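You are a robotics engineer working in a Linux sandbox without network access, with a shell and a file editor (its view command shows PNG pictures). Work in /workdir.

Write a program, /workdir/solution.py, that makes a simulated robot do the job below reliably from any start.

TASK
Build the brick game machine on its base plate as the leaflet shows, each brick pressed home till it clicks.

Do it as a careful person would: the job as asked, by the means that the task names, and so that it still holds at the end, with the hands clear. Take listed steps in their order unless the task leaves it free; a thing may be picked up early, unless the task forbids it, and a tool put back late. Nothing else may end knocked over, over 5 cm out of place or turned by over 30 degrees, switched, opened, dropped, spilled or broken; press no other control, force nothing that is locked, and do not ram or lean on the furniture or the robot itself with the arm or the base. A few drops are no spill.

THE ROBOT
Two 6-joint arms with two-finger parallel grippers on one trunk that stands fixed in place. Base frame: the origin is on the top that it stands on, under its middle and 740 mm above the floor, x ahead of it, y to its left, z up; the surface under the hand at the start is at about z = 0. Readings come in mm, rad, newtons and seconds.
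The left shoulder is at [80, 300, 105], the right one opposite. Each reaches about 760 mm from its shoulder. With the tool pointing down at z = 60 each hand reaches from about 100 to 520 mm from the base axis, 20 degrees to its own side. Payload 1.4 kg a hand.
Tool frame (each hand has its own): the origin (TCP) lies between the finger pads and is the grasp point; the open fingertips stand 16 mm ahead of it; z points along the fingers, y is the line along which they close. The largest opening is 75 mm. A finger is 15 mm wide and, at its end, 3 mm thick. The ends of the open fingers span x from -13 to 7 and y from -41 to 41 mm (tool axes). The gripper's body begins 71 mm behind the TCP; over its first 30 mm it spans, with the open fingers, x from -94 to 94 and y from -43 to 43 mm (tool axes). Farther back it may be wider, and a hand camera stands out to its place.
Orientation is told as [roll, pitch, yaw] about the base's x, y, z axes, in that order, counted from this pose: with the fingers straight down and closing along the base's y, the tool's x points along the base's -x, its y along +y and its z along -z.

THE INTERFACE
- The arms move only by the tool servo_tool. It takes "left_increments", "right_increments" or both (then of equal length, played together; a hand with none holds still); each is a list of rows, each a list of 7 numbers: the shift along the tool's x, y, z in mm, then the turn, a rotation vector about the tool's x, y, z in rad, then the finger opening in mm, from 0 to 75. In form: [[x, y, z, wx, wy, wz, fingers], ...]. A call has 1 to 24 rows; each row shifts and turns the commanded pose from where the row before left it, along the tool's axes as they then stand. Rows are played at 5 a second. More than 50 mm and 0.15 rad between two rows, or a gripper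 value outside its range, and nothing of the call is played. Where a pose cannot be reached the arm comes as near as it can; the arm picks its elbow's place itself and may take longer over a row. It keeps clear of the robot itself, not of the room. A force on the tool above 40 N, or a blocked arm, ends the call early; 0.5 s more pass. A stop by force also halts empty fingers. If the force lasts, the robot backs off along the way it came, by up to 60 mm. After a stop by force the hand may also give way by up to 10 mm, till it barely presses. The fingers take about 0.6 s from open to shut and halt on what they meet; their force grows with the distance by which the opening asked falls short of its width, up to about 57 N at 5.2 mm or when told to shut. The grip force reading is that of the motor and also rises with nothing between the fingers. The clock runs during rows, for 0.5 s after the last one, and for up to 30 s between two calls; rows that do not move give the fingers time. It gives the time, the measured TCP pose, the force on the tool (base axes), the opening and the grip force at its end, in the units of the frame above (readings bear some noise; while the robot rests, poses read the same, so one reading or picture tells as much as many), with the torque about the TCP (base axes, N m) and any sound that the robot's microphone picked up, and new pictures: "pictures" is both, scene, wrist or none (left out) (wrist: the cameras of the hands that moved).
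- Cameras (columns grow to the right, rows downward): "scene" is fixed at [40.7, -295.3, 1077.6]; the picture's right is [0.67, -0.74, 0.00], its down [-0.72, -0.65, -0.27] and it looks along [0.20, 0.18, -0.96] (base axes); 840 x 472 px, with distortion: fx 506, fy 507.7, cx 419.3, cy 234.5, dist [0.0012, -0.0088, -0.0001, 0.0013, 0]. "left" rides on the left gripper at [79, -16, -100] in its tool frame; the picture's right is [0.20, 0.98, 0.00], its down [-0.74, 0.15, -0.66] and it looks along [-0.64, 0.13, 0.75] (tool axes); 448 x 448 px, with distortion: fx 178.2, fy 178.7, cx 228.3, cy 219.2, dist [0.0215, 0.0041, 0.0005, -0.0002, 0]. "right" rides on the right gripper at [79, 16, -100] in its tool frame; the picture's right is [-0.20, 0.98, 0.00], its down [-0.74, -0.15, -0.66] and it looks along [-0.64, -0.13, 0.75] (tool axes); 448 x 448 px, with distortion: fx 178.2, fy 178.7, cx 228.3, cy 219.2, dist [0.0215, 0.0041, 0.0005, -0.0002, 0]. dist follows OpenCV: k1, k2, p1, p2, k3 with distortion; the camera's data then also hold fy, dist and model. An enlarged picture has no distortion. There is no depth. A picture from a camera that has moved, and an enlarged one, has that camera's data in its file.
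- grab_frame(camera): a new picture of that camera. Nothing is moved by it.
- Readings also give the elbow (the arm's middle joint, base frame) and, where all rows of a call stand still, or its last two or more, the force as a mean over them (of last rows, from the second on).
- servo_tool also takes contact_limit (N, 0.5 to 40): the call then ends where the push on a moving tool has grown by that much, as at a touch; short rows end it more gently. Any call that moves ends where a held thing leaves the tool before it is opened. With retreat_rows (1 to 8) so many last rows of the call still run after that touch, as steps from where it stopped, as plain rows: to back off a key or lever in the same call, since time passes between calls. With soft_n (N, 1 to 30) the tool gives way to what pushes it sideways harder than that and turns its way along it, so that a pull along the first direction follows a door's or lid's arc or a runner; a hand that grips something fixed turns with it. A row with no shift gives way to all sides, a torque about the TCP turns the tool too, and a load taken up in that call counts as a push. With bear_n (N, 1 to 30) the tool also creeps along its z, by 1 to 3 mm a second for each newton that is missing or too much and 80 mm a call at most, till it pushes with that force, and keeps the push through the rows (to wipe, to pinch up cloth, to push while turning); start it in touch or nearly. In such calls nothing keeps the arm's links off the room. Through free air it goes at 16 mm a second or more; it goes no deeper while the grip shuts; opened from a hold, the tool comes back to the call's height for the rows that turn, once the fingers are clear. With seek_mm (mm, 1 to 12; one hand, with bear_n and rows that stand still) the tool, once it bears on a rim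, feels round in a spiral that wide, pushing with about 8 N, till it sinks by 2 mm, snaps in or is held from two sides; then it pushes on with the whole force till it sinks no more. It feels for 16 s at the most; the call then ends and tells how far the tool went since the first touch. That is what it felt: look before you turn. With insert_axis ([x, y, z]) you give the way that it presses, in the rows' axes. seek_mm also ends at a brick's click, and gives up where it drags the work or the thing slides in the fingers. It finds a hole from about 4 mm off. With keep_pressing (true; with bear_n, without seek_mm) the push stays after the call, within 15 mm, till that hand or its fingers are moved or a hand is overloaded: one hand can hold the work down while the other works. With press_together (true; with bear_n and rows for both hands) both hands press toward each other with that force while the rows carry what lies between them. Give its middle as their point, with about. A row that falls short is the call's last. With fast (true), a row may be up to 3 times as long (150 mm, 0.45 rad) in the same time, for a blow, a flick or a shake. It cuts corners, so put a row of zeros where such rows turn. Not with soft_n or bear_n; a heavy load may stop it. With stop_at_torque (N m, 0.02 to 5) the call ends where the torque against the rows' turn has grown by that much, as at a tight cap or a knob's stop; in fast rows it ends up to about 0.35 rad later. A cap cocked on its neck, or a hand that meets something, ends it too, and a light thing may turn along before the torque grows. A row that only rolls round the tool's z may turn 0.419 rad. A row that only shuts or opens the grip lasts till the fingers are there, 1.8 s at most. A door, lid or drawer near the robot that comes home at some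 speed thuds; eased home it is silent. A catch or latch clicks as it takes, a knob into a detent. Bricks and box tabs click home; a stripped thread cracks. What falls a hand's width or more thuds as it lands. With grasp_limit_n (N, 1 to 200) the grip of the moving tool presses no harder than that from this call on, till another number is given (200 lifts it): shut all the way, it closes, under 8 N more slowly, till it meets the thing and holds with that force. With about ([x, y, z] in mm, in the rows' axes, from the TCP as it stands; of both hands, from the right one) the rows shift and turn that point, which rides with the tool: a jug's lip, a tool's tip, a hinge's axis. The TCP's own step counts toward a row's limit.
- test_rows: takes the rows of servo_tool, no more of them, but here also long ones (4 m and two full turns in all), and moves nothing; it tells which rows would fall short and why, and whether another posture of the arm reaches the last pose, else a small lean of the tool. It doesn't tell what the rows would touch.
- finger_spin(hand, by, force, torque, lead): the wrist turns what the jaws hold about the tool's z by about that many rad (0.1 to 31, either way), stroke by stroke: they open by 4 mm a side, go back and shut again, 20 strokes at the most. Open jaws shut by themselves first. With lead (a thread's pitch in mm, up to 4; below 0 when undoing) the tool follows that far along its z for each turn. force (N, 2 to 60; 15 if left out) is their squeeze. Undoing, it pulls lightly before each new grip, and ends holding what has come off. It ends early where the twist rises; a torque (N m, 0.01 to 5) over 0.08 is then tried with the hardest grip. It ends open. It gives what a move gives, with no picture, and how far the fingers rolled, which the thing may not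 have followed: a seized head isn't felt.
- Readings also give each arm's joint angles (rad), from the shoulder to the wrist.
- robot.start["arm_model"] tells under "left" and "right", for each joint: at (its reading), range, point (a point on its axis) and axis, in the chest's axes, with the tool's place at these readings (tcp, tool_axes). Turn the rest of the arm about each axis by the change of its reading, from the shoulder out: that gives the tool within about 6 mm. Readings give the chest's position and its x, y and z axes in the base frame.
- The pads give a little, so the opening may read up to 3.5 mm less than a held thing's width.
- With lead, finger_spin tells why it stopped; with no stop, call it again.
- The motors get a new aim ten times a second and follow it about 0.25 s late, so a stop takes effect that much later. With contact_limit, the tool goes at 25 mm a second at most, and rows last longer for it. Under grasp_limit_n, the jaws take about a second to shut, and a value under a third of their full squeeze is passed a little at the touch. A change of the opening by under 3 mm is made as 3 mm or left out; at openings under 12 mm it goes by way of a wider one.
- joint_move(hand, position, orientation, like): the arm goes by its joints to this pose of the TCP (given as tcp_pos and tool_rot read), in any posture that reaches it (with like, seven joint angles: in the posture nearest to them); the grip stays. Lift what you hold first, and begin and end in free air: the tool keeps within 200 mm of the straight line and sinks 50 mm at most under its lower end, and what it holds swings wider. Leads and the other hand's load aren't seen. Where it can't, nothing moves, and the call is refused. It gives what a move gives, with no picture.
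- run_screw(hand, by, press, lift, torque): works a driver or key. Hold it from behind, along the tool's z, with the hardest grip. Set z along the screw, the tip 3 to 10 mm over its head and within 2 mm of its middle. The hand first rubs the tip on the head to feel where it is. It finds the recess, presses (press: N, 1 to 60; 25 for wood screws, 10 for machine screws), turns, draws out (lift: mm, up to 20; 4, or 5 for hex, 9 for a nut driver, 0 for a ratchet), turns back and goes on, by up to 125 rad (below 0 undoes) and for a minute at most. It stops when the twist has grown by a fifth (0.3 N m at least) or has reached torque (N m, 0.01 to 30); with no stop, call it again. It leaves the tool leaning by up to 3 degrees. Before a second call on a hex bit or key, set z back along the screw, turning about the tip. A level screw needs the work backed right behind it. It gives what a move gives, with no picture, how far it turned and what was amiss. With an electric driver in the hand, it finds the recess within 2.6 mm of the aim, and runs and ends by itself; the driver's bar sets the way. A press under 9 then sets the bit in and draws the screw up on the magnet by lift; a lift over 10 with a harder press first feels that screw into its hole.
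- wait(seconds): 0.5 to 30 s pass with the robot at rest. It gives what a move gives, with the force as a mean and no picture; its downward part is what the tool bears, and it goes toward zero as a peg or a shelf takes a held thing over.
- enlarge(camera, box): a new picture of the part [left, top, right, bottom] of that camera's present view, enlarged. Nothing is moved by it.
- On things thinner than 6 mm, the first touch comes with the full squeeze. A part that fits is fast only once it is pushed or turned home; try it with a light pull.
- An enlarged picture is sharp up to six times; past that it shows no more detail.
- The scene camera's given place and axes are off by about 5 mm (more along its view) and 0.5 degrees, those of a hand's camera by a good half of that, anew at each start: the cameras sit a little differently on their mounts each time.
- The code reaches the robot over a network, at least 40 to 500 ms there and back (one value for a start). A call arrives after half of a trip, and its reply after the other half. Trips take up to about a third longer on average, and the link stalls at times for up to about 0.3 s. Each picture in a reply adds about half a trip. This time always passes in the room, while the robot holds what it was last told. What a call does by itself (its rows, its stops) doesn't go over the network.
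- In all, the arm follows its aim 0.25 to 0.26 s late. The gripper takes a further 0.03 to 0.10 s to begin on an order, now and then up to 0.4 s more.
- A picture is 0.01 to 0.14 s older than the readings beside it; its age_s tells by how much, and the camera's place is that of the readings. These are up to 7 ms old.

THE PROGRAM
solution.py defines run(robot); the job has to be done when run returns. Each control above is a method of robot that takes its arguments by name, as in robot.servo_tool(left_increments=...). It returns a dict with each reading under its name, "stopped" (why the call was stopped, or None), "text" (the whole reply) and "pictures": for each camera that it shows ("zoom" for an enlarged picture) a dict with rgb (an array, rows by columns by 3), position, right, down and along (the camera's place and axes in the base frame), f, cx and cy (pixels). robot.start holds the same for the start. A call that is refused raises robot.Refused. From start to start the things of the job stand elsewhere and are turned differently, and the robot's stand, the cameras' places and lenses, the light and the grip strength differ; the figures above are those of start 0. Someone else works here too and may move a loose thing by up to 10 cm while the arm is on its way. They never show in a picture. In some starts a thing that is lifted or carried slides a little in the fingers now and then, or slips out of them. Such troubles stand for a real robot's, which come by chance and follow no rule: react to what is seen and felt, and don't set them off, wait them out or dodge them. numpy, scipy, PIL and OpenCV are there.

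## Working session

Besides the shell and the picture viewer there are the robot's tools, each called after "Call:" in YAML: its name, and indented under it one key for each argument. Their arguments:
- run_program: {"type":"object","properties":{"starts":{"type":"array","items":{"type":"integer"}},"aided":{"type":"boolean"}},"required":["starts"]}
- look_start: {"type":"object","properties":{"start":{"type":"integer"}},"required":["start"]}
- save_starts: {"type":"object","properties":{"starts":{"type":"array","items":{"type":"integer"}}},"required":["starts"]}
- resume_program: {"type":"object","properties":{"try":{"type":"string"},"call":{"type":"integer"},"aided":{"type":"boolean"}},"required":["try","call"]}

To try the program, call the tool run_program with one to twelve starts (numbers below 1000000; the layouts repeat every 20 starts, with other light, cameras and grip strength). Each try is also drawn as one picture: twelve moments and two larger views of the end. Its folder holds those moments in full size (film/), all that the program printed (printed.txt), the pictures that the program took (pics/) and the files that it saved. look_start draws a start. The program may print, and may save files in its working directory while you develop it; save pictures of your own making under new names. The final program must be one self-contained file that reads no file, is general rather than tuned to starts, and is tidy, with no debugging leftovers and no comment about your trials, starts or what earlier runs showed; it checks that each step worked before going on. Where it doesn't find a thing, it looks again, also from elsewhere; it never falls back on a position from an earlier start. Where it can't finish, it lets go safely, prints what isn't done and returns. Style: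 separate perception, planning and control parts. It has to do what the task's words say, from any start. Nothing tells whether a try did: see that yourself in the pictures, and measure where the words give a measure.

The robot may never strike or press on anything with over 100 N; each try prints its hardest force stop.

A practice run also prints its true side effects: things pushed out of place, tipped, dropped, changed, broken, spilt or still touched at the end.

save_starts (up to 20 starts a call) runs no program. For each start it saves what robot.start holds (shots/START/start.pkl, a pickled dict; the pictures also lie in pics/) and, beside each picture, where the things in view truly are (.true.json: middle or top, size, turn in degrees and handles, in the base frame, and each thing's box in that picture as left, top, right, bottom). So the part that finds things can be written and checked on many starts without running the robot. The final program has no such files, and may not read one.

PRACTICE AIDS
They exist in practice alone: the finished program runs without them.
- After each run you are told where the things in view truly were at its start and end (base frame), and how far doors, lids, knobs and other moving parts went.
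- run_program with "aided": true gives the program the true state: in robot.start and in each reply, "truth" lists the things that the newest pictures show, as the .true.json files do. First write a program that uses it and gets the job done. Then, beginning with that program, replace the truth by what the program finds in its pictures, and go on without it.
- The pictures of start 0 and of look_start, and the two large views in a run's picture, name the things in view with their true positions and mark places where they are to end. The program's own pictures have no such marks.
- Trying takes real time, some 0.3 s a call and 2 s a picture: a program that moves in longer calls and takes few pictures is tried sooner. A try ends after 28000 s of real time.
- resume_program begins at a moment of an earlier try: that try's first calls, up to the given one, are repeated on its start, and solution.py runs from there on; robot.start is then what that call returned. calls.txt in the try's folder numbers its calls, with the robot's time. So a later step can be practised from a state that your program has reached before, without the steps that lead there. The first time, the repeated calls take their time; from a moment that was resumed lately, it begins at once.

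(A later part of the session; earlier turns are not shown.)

Call:
run_program:
  starts: [303,304,311,312,314,315,316,319,301,302,308,309]

```text
start 303: the program ran to its end; ended at 1633 s after 1235 calls; force stops 0; side effects: none; picture: runs/037_start303/film.png
truly, at the start (base frame, mm): grey base plate middle [350.0, -5.0, 14.0], turned -88.0 degrees; purple two-by-four brick middle [339.0, 236.0, 21.0], turned 172.0 degrees; purple two-by-four brick middle [227.0, 385.0, 17.0], turned 90.0 degrees; black two-by-two brick middle [289.0, 382.0, 21.0], turned 41.0 degrees; purple two-by-four brick middle [408.0, 120.0, 21.0], turned -87.0 degrees; purple one-by-two brick middle [263.0, -259.0, 21.0], turned -163.0 degrees; purple one-by-two brick middle [191.0, 2.0, 12.0], turned -19.0 degrees; purple two-by-four brick middle [462.0, 34.0, 21.0], turned -89.0 degrees; purple two-by-four brick middle [536.0, 321.0, 21.0], turned -127.0 degrees; purple one-by-four brick middle [252.0, -371.0, 21.0], turned -110.0 degrees; teal two-by-four sloped brick middle [478.0, -283.0, 21.0], turned 144.0 degrees; black two-by-four building plate middle [399.0, -180.0, 14.0], turned 173.0 degrees; red round brick middle [268.0, 81.0, 21.0], turned 113.0 degrees; white one-by-two building plate middle [228.0, 269.0, 11.0], turned 159.0 degrees; teal two-by-four brick middle [396.0, -124.0, 21.0], turned 173.0 degrees; purple one-by-four brick middle [188.0, 148.0, 12.0], turned -109.0 degrees
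truly, at the end (base frame, mm): grey base plate middle [351.0, 0.0, 14.0], turned -89.0 degrees; purple two-by-four brick middle [367.0, 1.0, 27.0], turned 91.0 degrees; purple two-by-four brick middle [351.0, -16.0, 66.0], turned -179.0 degrees; black two-by-two brick middle [335.0, 0.0, 46.0], turned 91.0 degrees; purple two-by-four brick middle [335.0, 0.0, 27.0], turned -89.0 degrees; purple one-by-two brick middle [334.0, 24.0, 46.0], turned 1.0 degrees; purple two-by-four brick middle [367.0, 1.0, 46.0], turned -89.0 degrees; purple two-by-four brick middle [350.0, 16.0, 66.0], turned -179.0 degrees; purple one-by-four brick middle [375.0, 1.0, 123.0], turned 91.0 degrees; teal two-by-four sloped brick middle [351.0, 0.0, 85.0], turned -179.0 degrees; black two-by-four building plate middle [319.0, 0.0, 78.0], turned 91.0 degrees; red round brick middle [310.0, 24.0, 91.0], turned -155.0 degrees; white one-by-two building plate middle [311.0, -16.0, 85.0], turned 91.0 degrees; teal two-by-four brick middle [367.0, 0.0, 104.0], turned -89.0 degrees; purple one-by-four brick middle [375.0, 1.0, 85.0], turned -89.0 degrees; yellow two-by-four brick middle [351.0, 0.0, 123.0], turned -89.0 degrees
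built 17 t 1633 cpu 156

start 304: the program ran to its end; ended at 1694 s after 1493 calls; force stops 0; side effects: none; picture: runs/037_start304/film.png
truly, at the start (base frame, mm): grey base plate middle [381.0, -220.0, 14.0], turned -79.0 degrees; purple two-by-four brick middle [344.0, 196.0, 17.0], turned -180.0 degrees; purple two-by-four brick middle [508.0, 108.0, 21.0], turned -21.0 degrees; black two-by-two brick middle [340.0, 131.0, 21.0], turned 77.0 degrees; purple two-by-four brick middle [457.0, 201.0, 18.0], turned 73.0 degrees; purple one-by-two brick middle [94.0, -429.0, 12.0], turned 9.0 degrees; purple two-by-four brick middle [489.0, -247.0, 21.0], turned -84.0 degrees; purple two-by-four brick middle [363.0, -84.0, 21.0], turned 48.0 degrees; purple one-by-four brick middle [151.0, -543.0, 12.0], turned 91.0 degrees; teal two-by-four sloped brick middle [418.0, -545.0, 21.0], turned -175.0 degrees; black two-by-four building plate middle [383.0, -462.0, 14.0], turned 125.0 degrees; red round brick middle [113.0, -54.0, 12.0], turned 41.0 degrees; white one-by-two building plate middle [154.0, -9.0, 5.0], turned -173.0 degrees; teal two-by-four brick middle [359.0, -343.0, 21.0], turned 89.0 degrees; purple one-by-four brick middle [270.0, -56.0, 21.0], turned -108.0 degrees; yellow two-by-four brick middle [347.0, -557.0, 21.0], turned -9.0 degrees
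truly, at the end (base frame, mm): grey base plate middle [346.0, -166.0, 14.0], turned -78.0 degrees; purple two-by-four brick middle [343.0, -151.0, 66.0], turned 12.0 degrees; purple two-by-four brick middle [362.0, -163.0, 46.0], turned -78.0 degrees; black two-by-two brick middle [331.0, -170.0, 46.0], turned 12.0 degrees; purple two-by-four brick middle [350.0, -182.0, 66.0], turned 12.0 degrees; purple one-by-four brick middle [370.0, -161.0, 123.0], turned 102.0 degrees; teal two-by-four sloped brick middle [346.0, -166.0, 85.0], turned -168.0 degrees; black two-by-four building plate middle [315.0, -173.0, 78.0], turned 102.0 degrees; red round brick middle [302.0, -151.0, 91.0], turned -59.0 degrees; white one-by-two building plate middle [310.0, -190.0, 85.0], turned 102.0 degrees; teal two-by-four brick middle [362.0, -163.0, 104.0], turned 102.0 degrees; purple one-by-four brick middle [370.0, -162.0, 85.0], turned -78.0 degrees; yellow two-by-four brick middle [347.0, -166.0, 123.0], turned 102.0 degrees; purple two-by-four building plate middle [362.0, -163.0, 136.0], turned 102.0 degrees; beige project board middle [376.0, -215.0, 5.0], turned -90.0 degrees
built 17 t 1694 cpu 197

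start 311: the program ran to its end; ended at 2094 s after 1668 calls; force stops 0; side effects: none; picture: runs/037_start311/film.png
truly, at the start (base frame, mm): grey base plate middle [330.0, -62.0, 14.0], turned 86.0 degrees; purple two-by-four brick middle [445.0, 290.0, 20.0], turned -124.0 degrees; purple two-by-four brick middle [371.0, 275.0, 21.0], turned 90.0 degrees; black two-by-two brick middle [399.0, 34.0, 21.0], turned -59.0 degrees; purple two-by-four brick middle [520.0, 167.0, 21.0], turned 84.0 degrees; purple one-by-two brick middle [288.0, -460.0, 21.0], turned 150.0 degrees; purple one-by-two brick middle [199.0, -23.0, 8.0], turned -92.0 degrees; purple two-by-four brick middle [481.0, 71.0, 21.0], turned -3.0 degrees; purple two-by-four brick middle [427.0, 190.0, 21.0], turned -37.0 degrees; purple one-by-four brick middle [96.0, -459.0, 12.0], turned 2.0 degrees; teal two-by-four sloped brick middle [313.0, -387.0, 21.0], turned -174.0 degrees; black two-by-four building plate middle [335.0, -201.0, 14.0], turned 65.0 degrees; red round brick middle [187.0, -228.0, 12.0], turned -60.0 degrees; white one-by-two building plate middle [218.0, 132.0, 12.0], turned 170.0 degrees; teal two-by-four brick middle [488.0, -348.0, 21.0], turned 131.0 degrees; purple one-by-four brick middle [230.0, 214.0, 21.0], turned 118.0 degrees
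truly, at the end (base frame, mm): grey base plate middle [348.0, -67.0, 14.0], turned 85.0 degrees; purple two-by-four brick middle [349.0, -51.0, 66.0], turned 175.0 degrees; purple two-by-four brick middle [332.0, -66.0, 27.0], turned 85.0 degrees; purple two-by-four brick middle [346.0, -83.0, 66.0], turned -5.0 degrees; purple one-by-two brick middle [330.0, -90.0, 46.0], turned -5.0 degrees; purple two-by-four brick middle [364.0, -69.0, 46.0], turned -95.0 degrees; purple two-by-four brick middle [364.0, -69.0, 27.0], turned -95.0 degrees; purple one-by-four brick middle [372.0, -69.0, 85.0], turned 85.0 degrees; teal two-by-four sloped brick middle [348.0, -67.0, 85.0], turned 175.0 degrees; black two-by-four building plate middle [316.0, -64.0, 78.0], turned 85.0 degrees; red round brick middle [310.0, -40.0, 91.0], turned -112.0 degrees; white one-by-two building plate middle [307.0, -79.0, 85.0], turned 85.0 degrees; teal two-by-four brick middle [364.0, -69.0, 104.0], turned -95.0 degrees; purple one-by-four brick middle [372.0, -69.0, 123.0], turned 85.0 degrees; yellow two-by-four brick middle [348.0, -67.0, 123.0], turned -95.0 degrees; purple two-by-four building plate middle [364.0, -69.0, 136.0], turned 85.0 degrees
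built 17 t 2094 cpu 201

start 312: the program ran to its end; ended at 2832 s after 1941 calls; force stops 0; side effects: none; picture: runs/037_start312/film.png
truly, at the start (base frame, mm): grey base plate middle [336.0, -84.0, 14.0], turned 91.0 degrees; purple two-by-four brick middle [383.0, 24.0, 21.0], turned -68.0 degrees; purple two-by-four brick middle [371.0, 117.0, 21.0], turned 85.0 degrees; black two-by-two brick middle [385.0, -165.0, 21.0], turned -162.0 degrees; purple two-by-four brick middle [459.0, 239.0, 21.0], turned -48.0 degrees; purple one-by-two brick middle [243.0, -485.0, 21.0], turned -126.0 degrees; purple one-by-two brick middle [232.0, -82.0, 21.0], turned 88.0 degrees; purple two-by-four brick middle [458.0, -121.0, 21.0], turned -173.0 degrees; purple two-by-four brick middle [322.0, 104.0, 21.0], turned 92.0 degrees; purple one-by-four brick middle [146.0, -349.0, 12.0], turned -105.0 degrees; teal two-by-four sloped brick middle [396.0, -444.0, 21.0], turned 95.0 degrees; black two-by-four building plate middle [472.0, -405.0, 14.0], turned -63.0 degrees; red round brick middle [144.0, 189.0, 12.0], turned 52.0 degrees; white one-by-two building plate middle [237.0, -131.0, 14.0], turned -157.0 degrees; teal two-by-four brick middle [321.0, -266.0, 21.0], turned 93.0 degrees; purple one-by-four brick middle [124.0, 78.0, 12.0], turned 135.0 degrees
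truly, at the end (base frame, mm): grey base plate middle [497.0, -55.0, 14.0], turned 97.0 degrees; purple two-by-four brick middle [513.0, -53.0, 46.0], turned -83.0 degrees; purple two-by-four brick middle [481.0, -57.0, 27.0], turned 97.0 degrees; black two-by-two brick middle [481.0, -57.0, 46.0], turned -173.0 degrees; purple two-by-four brick middle [499.0, -71.0, 66.0], turned -173.0 degrees; purple one-by-two brick middle [484.0, -81.0, 46.0], turned 7.0 degrees; purple one-by-two brick middle [478.0, -33.0, 46.0], turned 7.0 degrees; purple two-by-four brick middle [513.0, -53.0, 27.0], turned -83.0 degrees; purple two-by-four brick middle [495.0, -39.0, 66.0], turned 7.0 degrees; purple one-by-four brick middle [521.0, -52.0, 123.0], turned -83.0 degrees; teal two-by-four sloped brick middle [497.0, -55.0, 85.0], turned -173.0 degrees; black two-by-four building plate middle [465.0, -59.0, 78.0], turned -83.0 degrees; red round brick middle [454.0, -36.0, 91.0], turned -97.0 degrees; white one-by-two building plate middle [459.0, -76.0, 85.0], turned 97.0 degrees; teal two-by-four brick middle [513.0, -53.0, 104.0], turned 97.0 degrees; purple one-by-four brick middle [521.0, -52.0, 85.0], turned 97.0 degrees
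built 17 t 2832 cpu 268

start 314: the program ran to its end; ended at 3135 s after 2168 calls; force stops 0; side effects: none; picture: runs/037_start314/film.png
truly, at the start (base frame, mm): grey base plate middle [382.0, -222.0, 14.0], turned -18.0 degrees; purple two-by-four brick middle [320.0, 88.0, 21.0], turned 54.0 degrees; purple two-by-four brick middle [382.0, -112.0, 21.0], turned 82.0 degrees; black two-by-two brick middle [395.0, 35.0, 21.0], turned -146.0 degrees; purple two-by-four brick middle [473.0, 82.0, 21.0], turned 143.0 degrees; purple one-by-two brick middle [192.0, -554.0, 12.0], turned 143.0 degrees; purple one-by-two brick middle [218.0, -268.0, 8.0], turned 104.0 degrees; purple two-by-four brick middle [484.0, -18.0, 21.0], turned 118.0 degrees; purple two-by-four brick middle [326.0, -7.0, 21.0], turned 93.0 degrees; purple one-by-four brick middle [99.0, -515.0, 12.0], turned -52.0 degrees; teal two-by-four sloped brick middle [447.0, -551.0, 21.0], turned 9.0 degrees; black two-by-four building plate middle [479.0, -465.0, 14.0], turned 163.0 degrees; red round brick middle [258.0, -155.0, 21.0], turned -152.0 degrees; white one-by-two building plate middle [150.0, -291.0, 5.0], turned 11.0 degrees; teal two-by-four brick middle [395.0, -313.0, 21.0], turned 3.0 degrees; purple one-by-four brick middle [205.0, -24.0, 8.0], turned 84.0 degrees
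truly, at the end (base frame, mm): grey base plate middle [406.0, -232.0, 14.0], turned -17.0 degrees; purple two-by-four brick middle [422.0, -237.0, 46.0], turned 73.0 degrees; purple two-by-four brick middle [391.0, -227.0, 27.0], turned 73.0 degrees; black two-by-two brick middle [391.0, -227.0, 46.0], turned 163.0 degrees; purple two-by-four brick middle [402.0, -247.0, 66.0], turned 163.0 degrees; purple one-by-two brick middle [398.0, -204.0, 46.0], turned -16.0 degrees; purple one-by-two brick middle [384.0, -250.0, 46.0], turned -16.0 degrees; purple two-by-four brick middle [422.0, -237.0, 27.0], turned 73.0 degrees; purple one-by-four brick middle [429.0, -239.0, 85.0], turned 73.0 degrees; teal two-by-four sloped brick middle [406.0, -232.0, 85.0], turned 163.0 degrees; black two-by-four building plate middle [376.0, -223.0, 78.0], turned -107.0 degrees; red round brick middle [375.0, -198.0, 91.0], turned 149.0 degrees; white one-by-two building plate middle [363.0, -236.0, 85.0], turned 73.0 degrees; teal two-by-four brick middle [422.0, -237.0, 104.0], turned -107.0 degrees; purple one-by-four brick middle [429.0, -239.0, 123.0], turned -107.0 degrees; yellow two-by-four brick middle [384.0, -226.0, 101.0], turned -115.0 degrees
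1614 The yellow 2x4 brick is not in its place
3129 Giving up: too many tries have failed
3135 Not done: 1 of the parts were not heard to click
built 15 t 3135 cpu 514

start 315: the program ran to its end; ended at 3601 s after 2612 calls; force stops 1, the hardest at 40 N; side effects: none; picture: runs/037_start315/film.png
truly, at the start (base frame, mm): grey base plate middle [349.0, 38.0, 14.0], turned 94.0 degrees; purple two-by-four brick middle [529.0, 269.0, 20.0], turned -13.0 degrees; purple two-by-four brick middle [385.0, 379.0, 21.0], turned -17.0 degrees; black two-by-two brick middle [372.0, 125.0, 21.0], turned 55.0 degrees; purple two-by-four brick middle [383.0, 282.0, 21.0], turned 41.0 degrees; purple one-by-two brick middle [288.0, -392.0, 21.0], turned 28.0 degrees; purple one-by-two brick middle [156.0, 140.0, 12.0], turned -151.0 degrees; purple two-by-four brick middle [460.0, -23.0, 21.0], turned -61.0 degrees; purple two-by-four brick middle [398.0, 186.0, 21.0], turned -167.0 degrees; purple one-by-four brick middle [228.0, -357.0, 21.0], turned -99.0 degrees; teal two-by-four sloped brick middle [317.0, -291.0, 21.0], turned -5.0 degrees; black two-by-four building plate middle [360.0, -176.0, 14.0], turned -143.0 degrees; red round brick middle [141.0, 232.0, 12.0], turned -72.0 degrees; white one-by-two building plate middle [187.0, 0.0, 5.0], turned -112.0 degrees; teal two-by-four brick middle [370.0, -258.0, 21.0], turned -80.0 degrees; purple one-by-four brick middle [217.0, 193.0, 19.0], turned 22.0 degrees
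truly, at the end (base frame, mm): grey base plate middle [401.0, 35.0, 14.0], turned 93.0 degrees; purple two-by-four brick middle [402.0, 19.0, 66.0], turned -177.0 degrees; purple two-by-four brick middle [417.0, 36.0, 46.0], turned -87.0 degrees; black two-by-two brick middle [385.0, 34.0, 46.0], turned 93.0 degrees; purple two-by-four brick middle [417.0, 36.0, 27.0], turned -87.0 degrees; purple one-by-two brick middle [384.0, 58.0, 46.0], turned -177.0 degrees; purple one-by-two brick middle [386.0, 10.0, 46.0], turned -177.0 degrees; purple two-by-four brick middle [400.0, 51.0, 66.0], turned 3.0 degrees; purple two-by-four brick middle [385.0, 34.0, 27.0], turned -87.0 degrees; purple one-by-four brick middle [423.0, 36.0, 125.0], turned 93.0 degrees; black two-by-four building plate middle [368.0, 33.0, 78.0], turned -87.0 degrees; red round brick middle [356.0, 57.0, 89.0], turned 159.0 degrees; white one-by-two building plate middle [360.0, 17.0, 83.0], turned -87.0 degrees; yellow two-by-four brick middle [383.0, 43.0, 101.0], turned 93.0 degrees; purple two-by-four building plate middle [379.0, 43.0, 121.0], turned 93.0 degrees; beige project board middle [376.0, -14.0, 5.0], turned -90.0 degrees
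2173 The black 2x4 plate is not in its place
2173 The white 1x2 plate is not in its place
2173 The red round brick is not in its place
2173 The yellow 2x4 brick is not in its place
3601 LIMIT
built 13 t 3601 cpu 469

start 316: the program ran to its end; ended at 1862 s after 1370 calls; force stops 0; side effects: none; picture: runs/037_start316/film.png
truly, at the start (base frame, mm): grey base plate middle [265.0, -69.0, 14.0], turned -111.0 degrees; purple two-by-four brick middle [398.0, 352.0, 17.0], turned 9.0 degrees; purple two-by-four brick middle [277.0, 342.0, 19.0], turned 125.0 degrees; black two-by-two brick middle [274.0, -167.0, 21.0], turned -117.0 degrees; purple two-by-four brick middle [465.0, 215.0, 21.0], turned -3.0 degrees; purple one-by-two brick middle [211.0, -308.0, 21.0], turned -97.0 degrees; purple one-by-two brick middle [161.0, -268.0, 17.0], turned 149.0 degrees; purple two-by-four brick middle [409.0, 101.0, 21.0], turned 129.0 degrees; purple two-by-four brick middle [272.0, 154.0, 21.0], turned 92.0 degrees; purple one-by-four brick middle [154.0, -437.0, 8.0], turned 78.0 degrees; teal two-by-four sloped brick middle [434.0, -305.0, 21.0], turned 84.0 degrees; black two-by-four building plate middle [286.0, -331.0, 14.0], turned 91.0 degrees; red round brick middle [147.0, 53.0, 8.0], turned 88.0 degrees; white one-by-two building plate middle [165.0, -5.0, 11.0], turned 132.0 degrees; teal two-by-four brick middle [371.0, -404.0, 21.0], turned -123.0 degrees; purple one-by-four brick middle [131.0, 103.0, 12.0], turned 3.0 degrees
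truly, at the end (base frame, mm): grey base plate middle [271.0, -68.0, 14.0], turned -113.0 degrees; purple two-by-four brick middle [277.0, -53.0, 66.0], turned 156.0 degrees; purple two-by-four brick middle [264.0, -83.0, 66.0], turned -23.0 degrees; purple two-by-four brick middle [256.0, -62.0, 27.0], turned -113.0 degrees; purple two-by-four brick middle [285.0, -74.0, 46.0], turned 67.0 degrees; purple one-by-four brick middle [293.0, -78.0, 123.0], turned -114.0 degrees; teal two-by-four sloped brick middle [271.0, -68.0, 85.0], turned 156.0 degrees; black two-by-four building plate middle [241.0, -55.0, 78.0], turned 66.0 degrees; red round brick middle [244.0, -30.0, 91.0], turned 34.0 degrees; white one-by-two building plate middle [228.0, -67.0, 85.0], turned 66.0 degrees; yellow two-by-four brick middle [271.0, -68.0, 123.0], turned -113.0 degrees; purple two-by-four building plate middle [285.0, -74.0, 136.0], turned -114.0 degrees; beige project board middle [325.0, -65.0, 5.0], turned -90.0 degrees
built 17 t 1862 cpu 388

start 319: the program ran to its end; ended at 1336 s after 1082 calls; force stops 0; side effects: none; picture: runs/037_start319/film.png
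truly, at the start (base frame, mm): grey base plate middle [366.0, 6.0, 14.0], turned 68.0 degrees; purple two-by-four brick middle [426.0, 350.0, 21.0], turned -15.0 degrees; purple two-by-four brick middle [238.0, 382.0, 21.0], turned 162.0 degrees; black two-by-two brick middle [313.0, 110.0, 21.0], turned 118.0 degrees; purple two-by-four brick middle [500.0, 312.0, 21.0], turned -110.0 degrees; purple one-by-two brick middle [302.0, -390.0, 21.0], turned -2.0 degrees; purple one-by-two brick middle [240.0, 25.0, 21.0], turned 174.0 degrees; purple two-by-four brick middle [508.0, 31.0, 21.0], turned 114.0 degrees; purple two-by-four brick middle [322.0, 204.0, 21.0], turned 92.0 degrees; purple one-by-four brick middle [209.0, -234.0, 12.0], turned -86.0 degrees; teal two-by-four sloped brick middle [319.0, -286.0, 21.0], turned -26.0 degrees; black two-by-four building plate middle [466.0, -260.0, 14.0], turned 15.0 degrees; red round brick middle [114.0, 186.0, 12.0], turned 128.0 degrees; white one-by-two building plate middle [170.0, -126.0, 5.0], turned -71.0 degrees; teal two-by-four brick middle [363.0, -165.0, 21.0], turned -78.0 degrees; purple one-by-four brick middle [239.0, 129.0, 21.0], turned -125.0 degrees
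truly, at the end (base frame, mm): grey base plate middle [361.0, 10.0, 14.0], turned 68.0 degrees; purple two-by-four brick middle [375.0, 4.0, 46.0], turned -112.0 degrees; purple two-by-four brick middle [346.0, 16.0, 27.0], turned 68.0 degrees; black two-by-two brick middle [346.0, 16.0, 46.0], turned 68.0 degrees; purple two-by-four brick middle [367.0, 25.0, 66.0], turned 158.0 degrees; purple one-by-two brick middle [337.0, -6.0, 46.0], turned 158.0 degrees; purple two-by-four brick middle [355.0, -4.0, 66.0], turned -22.0 degrees; purple two-by-four brick middle [375.0, 4.0, 27.0], turned 68.0 degrees; purple one-by-four brick middle [383.0, 1.0, 123.0], turned -112.0 degrees; teal two-by-four sloped brick middle [361.0, 10.0, 85.0], turned 158.0 degrees; black two-by-four building plate middle [331.0, 22.0, 78.0], turned 68.0 degrees; red round brick middle [333.0, 48.0, 91.0], turned 19.0 degrees; white one-by-two building plate middle [318.0, 11.0, 85.0], turned 68.0 degrees; teal two-by-four brick middle [376.0, 4.0, 104.0], turned -112.0 degrees; purple one-by-four brick middle [383.0, 1.0, 85.0], turned -112.0 degrees; yellow two-by-four brick middle [361.0, 10.0, 123.0], turned -112.0 degrees
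built 17 t 1336 cpu 143

start 301: the program ran to its end; ended at 1887 s after 1405 calls; force stops 0; side effects: none; picture: runs/037_start301/film.png
truly, at the start (base frame, mm): grey base plate middle [390.0, -184.0, 14.0], turned 28.0 degrees; purple two-by-four brick middle [539.0, 45.0, 18.0], turned -5.0 degrees; purple two-by-four brick middle [334.0, 195.0, 12.0], turned 175.0 degrees; black two-by-two brick middle [385.0, -41.0, 21.0], turned -55.0 degrees; purple two-by-four brick middle [253.0, 147.0, 21.0], turned 60.0 degrees; purple one-by-two brick middle [273.0, -602.0, 21.0], turned -28.0 degrees; purple one-by-two brick middle [299.0, -346.0, 21.0], turned 157.0 degrees; purple two-by-four brick middle [492.0, -73.0, 21.0], turned -88.0 degrees; purple two-by-four brick middle [392.0, 82.0, 21.0], turned -73.0 degrees; purple one-by-four brick middle [102.0, -477.0, 12.0], turned -103.0 degrees; teal two-by-four sloped brick middle [369.0, -556.0, 21.0], turned -166.0 degrees; black two-by-four building plate middle [357.0, -430.0, 14.0], turned 54.0 degrees; red round brick middle [255.0, -269.0, 21.0], turned 122.0 degrees; white one-by-two building plate middle [162.0, 82.0, 5.0], turned -43.0 degrees; teal two-by-four brick middle [385.0, -291.0, 21.0], turned 172.0 degrees; yellow two-by-four brick middle [433.0, -489.0, 21.0], turned 63.0 degrees
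truly, at the end (base frame, mm): grey base plate middle [396.0, -182.0, 14.0], turned 26.0 degrees; purple two-by-four brick middle [404.0, -196.0, 66.0], turned 26.0 degrees; purple two-by-four brick middle [389.0, -168.0, 66.0], turned 26.0 degrees; black two-by-two brick middle [382.0, -189.0, 46.0], turned -154.0 degrees; purple two-by-four brick middle [411.0, -175.0, 27.0], turned -64.0 degrees; purple one-by-two brick middle [393.0, -211.0, 46.0], turned -153.0 degrees; purple one-by-two brick middle [372.0, -168.0, 46.0], turned 26.0 degrees; purple two-by-four brick middle [382.0, -189.0, 27.0], turned -64.0 degrees; purple two-by-four brick middle [411.0, -175.0, 46.0], turned 116.0 degrees; purple one-by-four brick middle [418.0, -171.0, 85.0], turned 116.0 degrees; teal two-by-four sloped brick middle [397.0, -182.0, 85.0], turned -154.0 degrees; black two-by-four building plate middle [368.0, -196.0, 78.0], turned 116.0 degrees; red round brick middle [350.0, -178.0, 91.0], turned 134.0 degrees; white one-by-two building plate middle [368.0, -214.0, 85.0], turned -64.0 degrees; teal two-by-four brick middle [411.0, -175.0, 104.0], turned 116.0 degrees; purple one-by-four brick middle [418.0, -171.0, 123.0], turned 117.0 degrees
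built 17 t 1887 cpu 165

start 302: the program ran to its end; ended at 2369 s after 2071 calls; force stops 0; side effects: none; picture: runs/037_start302/film.png
truly, at the start (base frame, mm): grey base plate middle [340.0, -116.0, 14.0], turned -88.0 degrees; purple two-by-four brick middle [438.0, 128.0, 21.0], turned 87.0 degrees; purple two-by-four brick middle [443.0, 301.0, 18.0], turned 143.0 degrees; black two-by-two brick middle [330.0, -11.0, 21.0], turned 81.0 degrees; purple two-by-four brick middle [264.0, 306.0, 12.0], turned -3.0 degrees; purple one-by-two brick middle [303.0, -430.0, 21.0], turned -151.0 degrees; purple one-by-two brick middle [173.0, -194.0, 12.0], turned 88.0 degrees; purple two-by-four brick middle [457.0, -51.0, 21.0], turned -81.0 degrees; purple two-by-four brick middle [334.0, 63.0, 21.0], turned -70.0 degrees; teal two-by-four sloped brick middle [457.0, -388.0, 21.0], turned 108.0 degrees; black two-by-four building plate middle [396.0, -223.0, 14.0], turned -54.0 degrees; red round brick middle [100.0, 133.0, 12.0], turned -161.0 degrees; white one-by-two building plate middle [270.0, -219.0, 14.0], turned 167.0 degrees; teal two-by-four brick middle [340.0, -363.0, 21.0], turned 89.0 degrees; purple one-by-four brick middle [262.0, 21.0, 21.0], turned -29.0 degrees; yellow two-by-four brick middle [317.0, -500.0, 21.0], turned 134.0 degrees
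truly, at the end (base frame, mm): grey base plate middle [409.0, -112.0, 14.0], turned -111.0 degrees; purple two-by-four brick middle [424.0, -118.0, 46.0], turned 69.0 degrees; purple two-by-four brick middle [404.0, -127.0, 66.0], turned -21.0 degrees; black two-by-two brick middle [395.0, -106.0, 46.0], turned 69.0 degrees; purple two-by-four brick middle [415.0, -97.0, 66.0], turned 159.0 degrees; purple one-by-two brick middle [403.0, -84.0, 46.0], turned -21.0 degrees; purple one-by-two brick middle [386.0, -129.0, 46.0], turned -21.0 degrees; purple two-by-four brick middle [395.0, -106.0, 27.0], turned -111.0 degrees; purple two-by-four brick middle [424.0, -118.0, 27.0], turned -111.0 degrees; purple one-by-four brick middle [432.0, -121.0, 123.0], turned -111.0 degrees; teal two-by-four sloped brick middle [410.0, -112.0, 85.0], turned 159.0 degrees; black two-by-four building plate middle [380.0, -101.0, 78.0], turned -111.0 degrees; red round brick middle [381.0, -76.0, 91.0], turned 66.0 degrees; white one-by-two building plate middle [366.0, -113.0, 85.0], turned 69.0 degrees; teal two-by-four brick middle [424.0, -118.0, 104.0], turned -111.0 degrees; purple one-by-four brick middle [432.0, -121.0, 85.0], turned 69.0 degrees
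built 17 t 2369 cpu 231

start 308: the program ran to its end; ended at 1976 s after 1355 calls; force stops 0; side effects: none; picture: runs/037_start308/film.png
truly, at the start (base frame, mm): grey base plate middle [319.0, -134.0, 14.0], turned -124.0 degrees; purple two-by-four brick middle [472.0, 128.0, 21.0], turned 3.0 degrees; purple two-by-four brick middle [321.0, 280.0, 21.0], turned 137.0 degrees; black two-by-two brick middle [324.0, 108.0, 21.0], turned 136.0 degrees; purple two-by-four brick middle [388.0, 52.0, 21.0], turned -176.0 degrees; purple one-by-two brick middle [177.0, -350.0, 12.0], turned -33.0 degrees; purple one-by-two brick middle [250.0, -280.0, 21.0], turned -78.0 degrees; purple two-by-four brick middle [443.0, -38.0, 21.0], turned -151.0 degrees; purple two-by-four brick middle [213.0, 286.0, 16.0], turned 83.0 degrees; teal two-by-four sloped brick middle [314.0, -345.0, 21.0], turned 173.0 degrees; black two-by-four building plate middle [380.0, -431.0, 14.0], turned 173.0 degrees; red round brick middle [211.0, -101.0, 12.0], turned -55.0 degrees; white one-by-two building plate middle [187.0, -256.0, 5.0], turned -3.0 degrees; teal two-by-four brick middle [321.0, -266.0, 21.0], turned 93.0 degrees; purple one-by-four brick middle [216.0, 213.0, 19.0], turned 41.0 degrees; yellow two-by-four brick middle [471.0, -402.0, 21.0], turned -114.0 degrees
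truly, at the end (base frame, mm): grey base plate middle [356.0, -171.0, 14.0], turned -131.0 degrees; purple two-by-four brick middle [366.0, -159.0, 66.0], turned -41.0 degrees; purple two-by-four brick middle [368.0, -181.0, 46.0], turned 49.0 degrees; black two-by-two brick middle [344.0, -160.0, 46.0], turned -40.0 degrees; purple two-by-four brick middle [344.0, -160.0, 27.0], turned 49.0 degrees; purple one-by-two brick middle [328.0, -179.0, 46.0], turned 140.0 degrees; purple two-by-four brick middle [368.0, -181.0, 27.0], turned -131.0 degrees; purple two-by-four brick middle [345.0, -183.0, 66.0], turned -41.0 degrees; purple one-by-four brick middle [374.0, -186.0, 85.0], turned -131.0 degrees; teal two-by-four sloped brick middle [356.0, -171.0, 85.0], turned 139.0 degrees; black two-by-four building plate middle [332.0, -150.0, 78.0], turned -131.0 degrees; red round brick middle [341.0, -127.0, 91.0], turned -10.0 degrees; white one-by-two building plate middle [315.0, -157.0, 85.0], turned -130.0 degrees; teal two-by-four brick middle [368.0, -181.0, 104.0], turned -131.0 degrees; purple one-by-four brick middle [374.0, -186.0, 123.0], turned 49.0 degrees; yellow two-by-four brick middle [356.0, -171.0, 123.0], turned -131.0 degrees
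built 17 t 1976 cpu 186

start 309: the program ran to its end; ended at 2688 s after 1687 calls; force stops 0; side effects: none; picture: runs/037_start309/film.png
truly, at the start (base frame, mm): grey base plate middle [362.0, -28.0, 14.0], turned 39.0 degrees; purple two-by-four brick middle [371.0, 323.0, 21.0], turned 16.0 degrees; purple two-by-four brick middle [473.0, 171.0, 21.0], turned 75.0 degrees; black two-by-two brick middle [367.0, 101.0, 21.0], turned -92.0 degrees; purple two-by-four brick middle [523.0, 305.0, 21.0], turned 62.0 degrees; purple one-by-two brick middle [243.0, -346.0, 21.0], turned -141.0 degrees; purple one-by-two brick middle [191.0, -85.0, 12.0], turned -126.0 degrees; purple two-by-four brick middle [513.0, -108.0, 21.0], turned -97.0 degrees; purple two-by-four brick middle [326.0, 210.0, 21.0], turned 168.0 degrees; purple one-by-four brick middle [207.0, -430.0, 17.0], turned 130.0 degrees; teal two-by-four sloped brick middle [410.0, -349.0, 21.0], turned -46.0 degrees; black two-by-four building plate middle [406.0, -166.0, 14.0], turned 74.0 degrees; red round brick middle [135.0, 144.0, 12.0], turned -172.0 degrees; white one-by-two building plate middle [138.0, -135.0, 5.0], turned -75.0 degrees; teal two-by-four brick middle [318.0, -173.0, 21.0], turned 155.0 degrees; purple one-by-four brick middle [179.0, 106.0, 12.0], turned -170.0 degrees
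truly, at the end (base frame, mm): grey base plate middle [372.0, -43.0, 14.0], turned 42.0 degrees; purple two-by-four brick middle [362.0, -31.0, 27.0], turned 42.0 degrees; purple two-by-four brick middle [383.0, -54.0, 46.0], turned 42.0 degrees; black two-by-two brick middle [362.0, -31.0, 46.0], turned -48.0 degrees; purple two-by-four brick middle [384.0, -32.0, 66.0], turned -48.0 degrees; purple two-by-four brick middle [361.0, -53.0, 66.0], turned -48.0 degrees; purple two-by-four brick middle [383.0, -54.0, 27.0], turned 42.0 degrees; purple one-by-four brick middle [207.0, -430.0, 17.0], turned 130.0 degrees; teal two-by-four sloped brick middle [372.0, -43.0, 85.0], turned 132.0 degrees; black two-by-four building plate middle [348.0, -13.0, 35.0], turned 42.0 degrees; red round brick middle [135.0, 144.0, 12.0], turned -172.0 degrees; white one-by-two building plate middle [151.0, -4.0, 5.0], turned -89.0 degrees; teal two-by-four brick middle [318.0, -173.0, 21.0], turned 155.0 degrees; purple one-by-four brick middle [389.0, -60.0, 85.0], turned -138.0 degrees; yellow two-by-four brick middle [340.0, -440.0, 21.0], turned -104.0 degrees; purple two-by-four building plate middle [259.0, 343.0, 12.0], turned 32.0 degrees
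1386 The black 2x4 plate is not in its place
2681 Giving up: too many tries have failed
built 10 t 2688 cpu 282
```

```bash
cd /workdir && python3 tmp/sm.py 037 | cut -c1-900
```

```text
037_301: 1R6ppp3ppppCF 2R(look){lie} 2R9ppppCF 3R6ppppCF 4R5ppCpp 5R3pppCpp 6R5ppCpp 7R6ppppCXFf!f!CF(insp) 8L> 8R5ppCpp 9R7ppCpp 10R5ppCpp 11R7pppppCF 12R{fingers did not come into line} 12R5ppppCFf! 13R7pCppf! 14R5ppCpp 15R6pppCpp 16R5pppppppp4pppppppp4ppppp{moved}(find)(insp)CF 17L> 17R3ppCpp(insp) T 1877
037_302: . 2R5ppCpp 3L4ppCpp 4R(look){lie} 4R4pppp3ppCpp 5R26ppppppppCF 6R> 6R5ppCpp 7L11ppppCF 8L> 8R6ppppCF 9R4ppCpp 10R3ppppCF 11R13pppp78{black 2x4 plate does not go on} 11R4pppp2ppppCF 12R5pppCppf! 13R3pp3pCppf! 14R7ppCpp 15R5pppppppp3pppp3ppppp10pppCpp 16R4pppp4pppp13pppppppp12pppppppp17pppppp4pppppppp4pppppppp11pppppppp24pppppppp5pppppppp{yellow 2x4 brick does not go o} 16R> 16R3ppppppCF 17L> 17R4ppCpp(insp) T 2361
037_303: 1L8ppCpp 2L4ppppCF 3L8ppCpp 4L5ppppCF 5L3pCpp 6R5pCpp 7L4ppCpp 8L> 8R6ppCpp 9L7pppppCF 10R7ppCpp 11R5ppppCF 12L> 12R3X1ppppCFf!CF(insp) 13L4pCppf! 14R4ppCpp 15R6ppCpp 16R4ppXpCFf!f!CF(insp) 17L4ppCpp(insp) T 1622
037_304:{base plate was moved while it } 1R5pCpp 2R11ppppCF 3L7ppCpp 4R11ppppCF 5R> 5R4pCpp 6R>(look) 6R3pppCpp 7L7ppppCF 8L> 8R5ppCpp 9R5ppCpp 10R6ppCpp 11R4pppp4pppppppp3pppppppCp 12R6ppppCFf! 13R5pp4ppp4pppCFf! 14R4ppppCF 15R5ppCpp 16R6pppp11pppp5pppppppp4pppppp4ppppppppCF 17R8ppCpp(insp) T 1685
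037_308: 1R5ppppCF 2R5ppCpp 3L6pppCpp 4R{fingers did not come into line} 4L33{left arm does not reach} 4R5ppCpp 5R5ppCpp 6R> 6R4pppCpp 7L7ppCpp 8L> 8R(look){lie} 8R5ppCpp 9R4ppCpp 10R5ppCpp 11R5pppp6pppppCF 12R> 12R{fingers did not come into line} 12R4ppCppf! 13R4ppCppf! 14R4ppCpp 15L> 15R3ppCpp 16R6ppppppppCF 17L> 17R5ppppCF(insp) T 1965
037_309: 1L6ppCpp 2L7ppCpp 3L5ppCpp 4L4pppp10ppCpp 5L4ppCpp 6R> 6R4pppCpp 7LX1C3ppCpp(insp) 8R> 8R4ppppCF 9R6ppCpp 10R4ppCpp 11R6pppppCF 12L{fingers did not come into line} 12L{sight} 12L5ppXp4ppp{moved}(find)(insp) 12R4p{model gave way}(find)(insp){The black 2x4 plate is not in }(look)(sear)(look)(searx9)(look)(sear)(look)(look)(sear){Giving up: too many tries have} T 2688
037_311: 1L6ppCpp 2L5ppppCF 3L10ppCpp 4L8ppCpp 5R5pCpp 6L> 6R7pppp3ppppCp 7L7ppCpp 8L6ppppCF 9R5ppCpp 10R7ppCpp 11R5pppp4ppCpp 12L> 12R8ppCppf! 13R4pCppf! 14R4ppCpp 15L6ppCpp 16R6pppp4pppppppp3pppppppp9pppppp4pppppp4pppppppp5pppppppp4pppppppp6pppppppp5pppppppp7pppppppp{yellow 2x4 brick does not go o} 16R3pppp4pppp3ppppp13pppppppp2ppppppCF 17L8ppppppCF(insp) T 2081
037_312: 1R5ppCpp 2R(look){lie} 2L7ppppCF 3R4pppCpp 4R4ppCpp 5L4ppCpp 6R4pCpp 7R8ppCpp 8L8ppppCF 9R6ppCpp 10R5ppppf!CF 11R7ppppCpp 12R4ppppCFf! 13R5pp4ppp3pppCpf! 14R3ppppCF 15R21ppppCF 16R5pppppppp9pppppppp6pppppppp11pppppppp71{right arm does not reach}{shortx3}(sear)(look)(searx4)(look)(sear)(look){right arm was stopped: stopped} 16R5ppppppppCF 17R6ppCpp(insp) T 2822
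037_314: 1R4ppCpp 2R8ppCpp 3R4ppCpp 4R4pCpp 5R6Cpp 6R> 6R> 6R6ppppCF 7R5ppCpp 8R4pCpp 9R5ppCpp 10R> 10R4pppCF 11R4ppCpp 12R>{closed} 12R>{lie} 12R> 12R4ppppCFf! 13R4ppCppf! 14R{sight} 14R4ppCpp 15R> 15R4ppppCF 16R5pppp4pppp11pppppppp18pppppppp8pppppp3ppppppppf!{moved}(find)(insp){The yellow 2x4 brick is not in}f!f!f!f!(insp)(searx16){Giving up: too many tries have}{noclick} T 3135
037_315:{FORCE} 1L5ppCpp 2L4ppCpp 3L5ppCpp 4L4ppppCpp . 6R4Cpp 7L7ppp5ppppCF 8L> 8R4ppppCF 9L5pppCpp 10R> 10L5ppCpp 11R6pppCpp 12R5pppCppf! 13L6pp4ppp4pCppf! 14R4ppCpp 15R4pppppf!f!f!f!f!f!(insp) 16R4pppppppp5pppp3ppppp4pppppp4pppppp6pppXp8pppppppp8ppppppppCFf!f!f!f!f!(insp) 17L3ppppCFf!f!f!f!CFf!f!f!XXXCXF(insp){The black 2x4 plate is not in }{The white 1x2 plate is not in }{The red round brick is not in }{The yellow 2x4 brick is not in}(look)(searx16){LIMIT} T 3601
037_316: 1L7ppCpp 2L(look){lie} 2L4ppCpp 3L5ppCpp 4R5ppCpp 5R> 5L6ppppCF 6R>(look) 6R9ppppCF 7L4ppCpp 8L5ppCpp 9R6ppppCF 10R3ppCpp 11R4ppppppCpp 12R> 12L4ppCppf! 13L>{closed} 13L>(look){lie} 13R>{sight} 13L> 13R> 13L4pp5ppCppf! 14R3ppCpp 15R> 15R> 15R4ppppCF 16R6ppppppppCF 17L> 17L5ppCpp(insp) T 1849
037_319: 1L5ppCpp 2L6ppCpp 3L5ppCpp 4L4ppCpp 5L4ppCpp 6R5ppCpp 7L4ppCpp 8L> 8R5ppppC 9R7ppCpp 10R5ppCpp 11R6ppppppppCF 12L5ppCppf! 13L4pppCFf! 14R6ppCpp 15R10ppCpp 16R4ppppppCF 17L6ppCpp(insp) T 1322
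```

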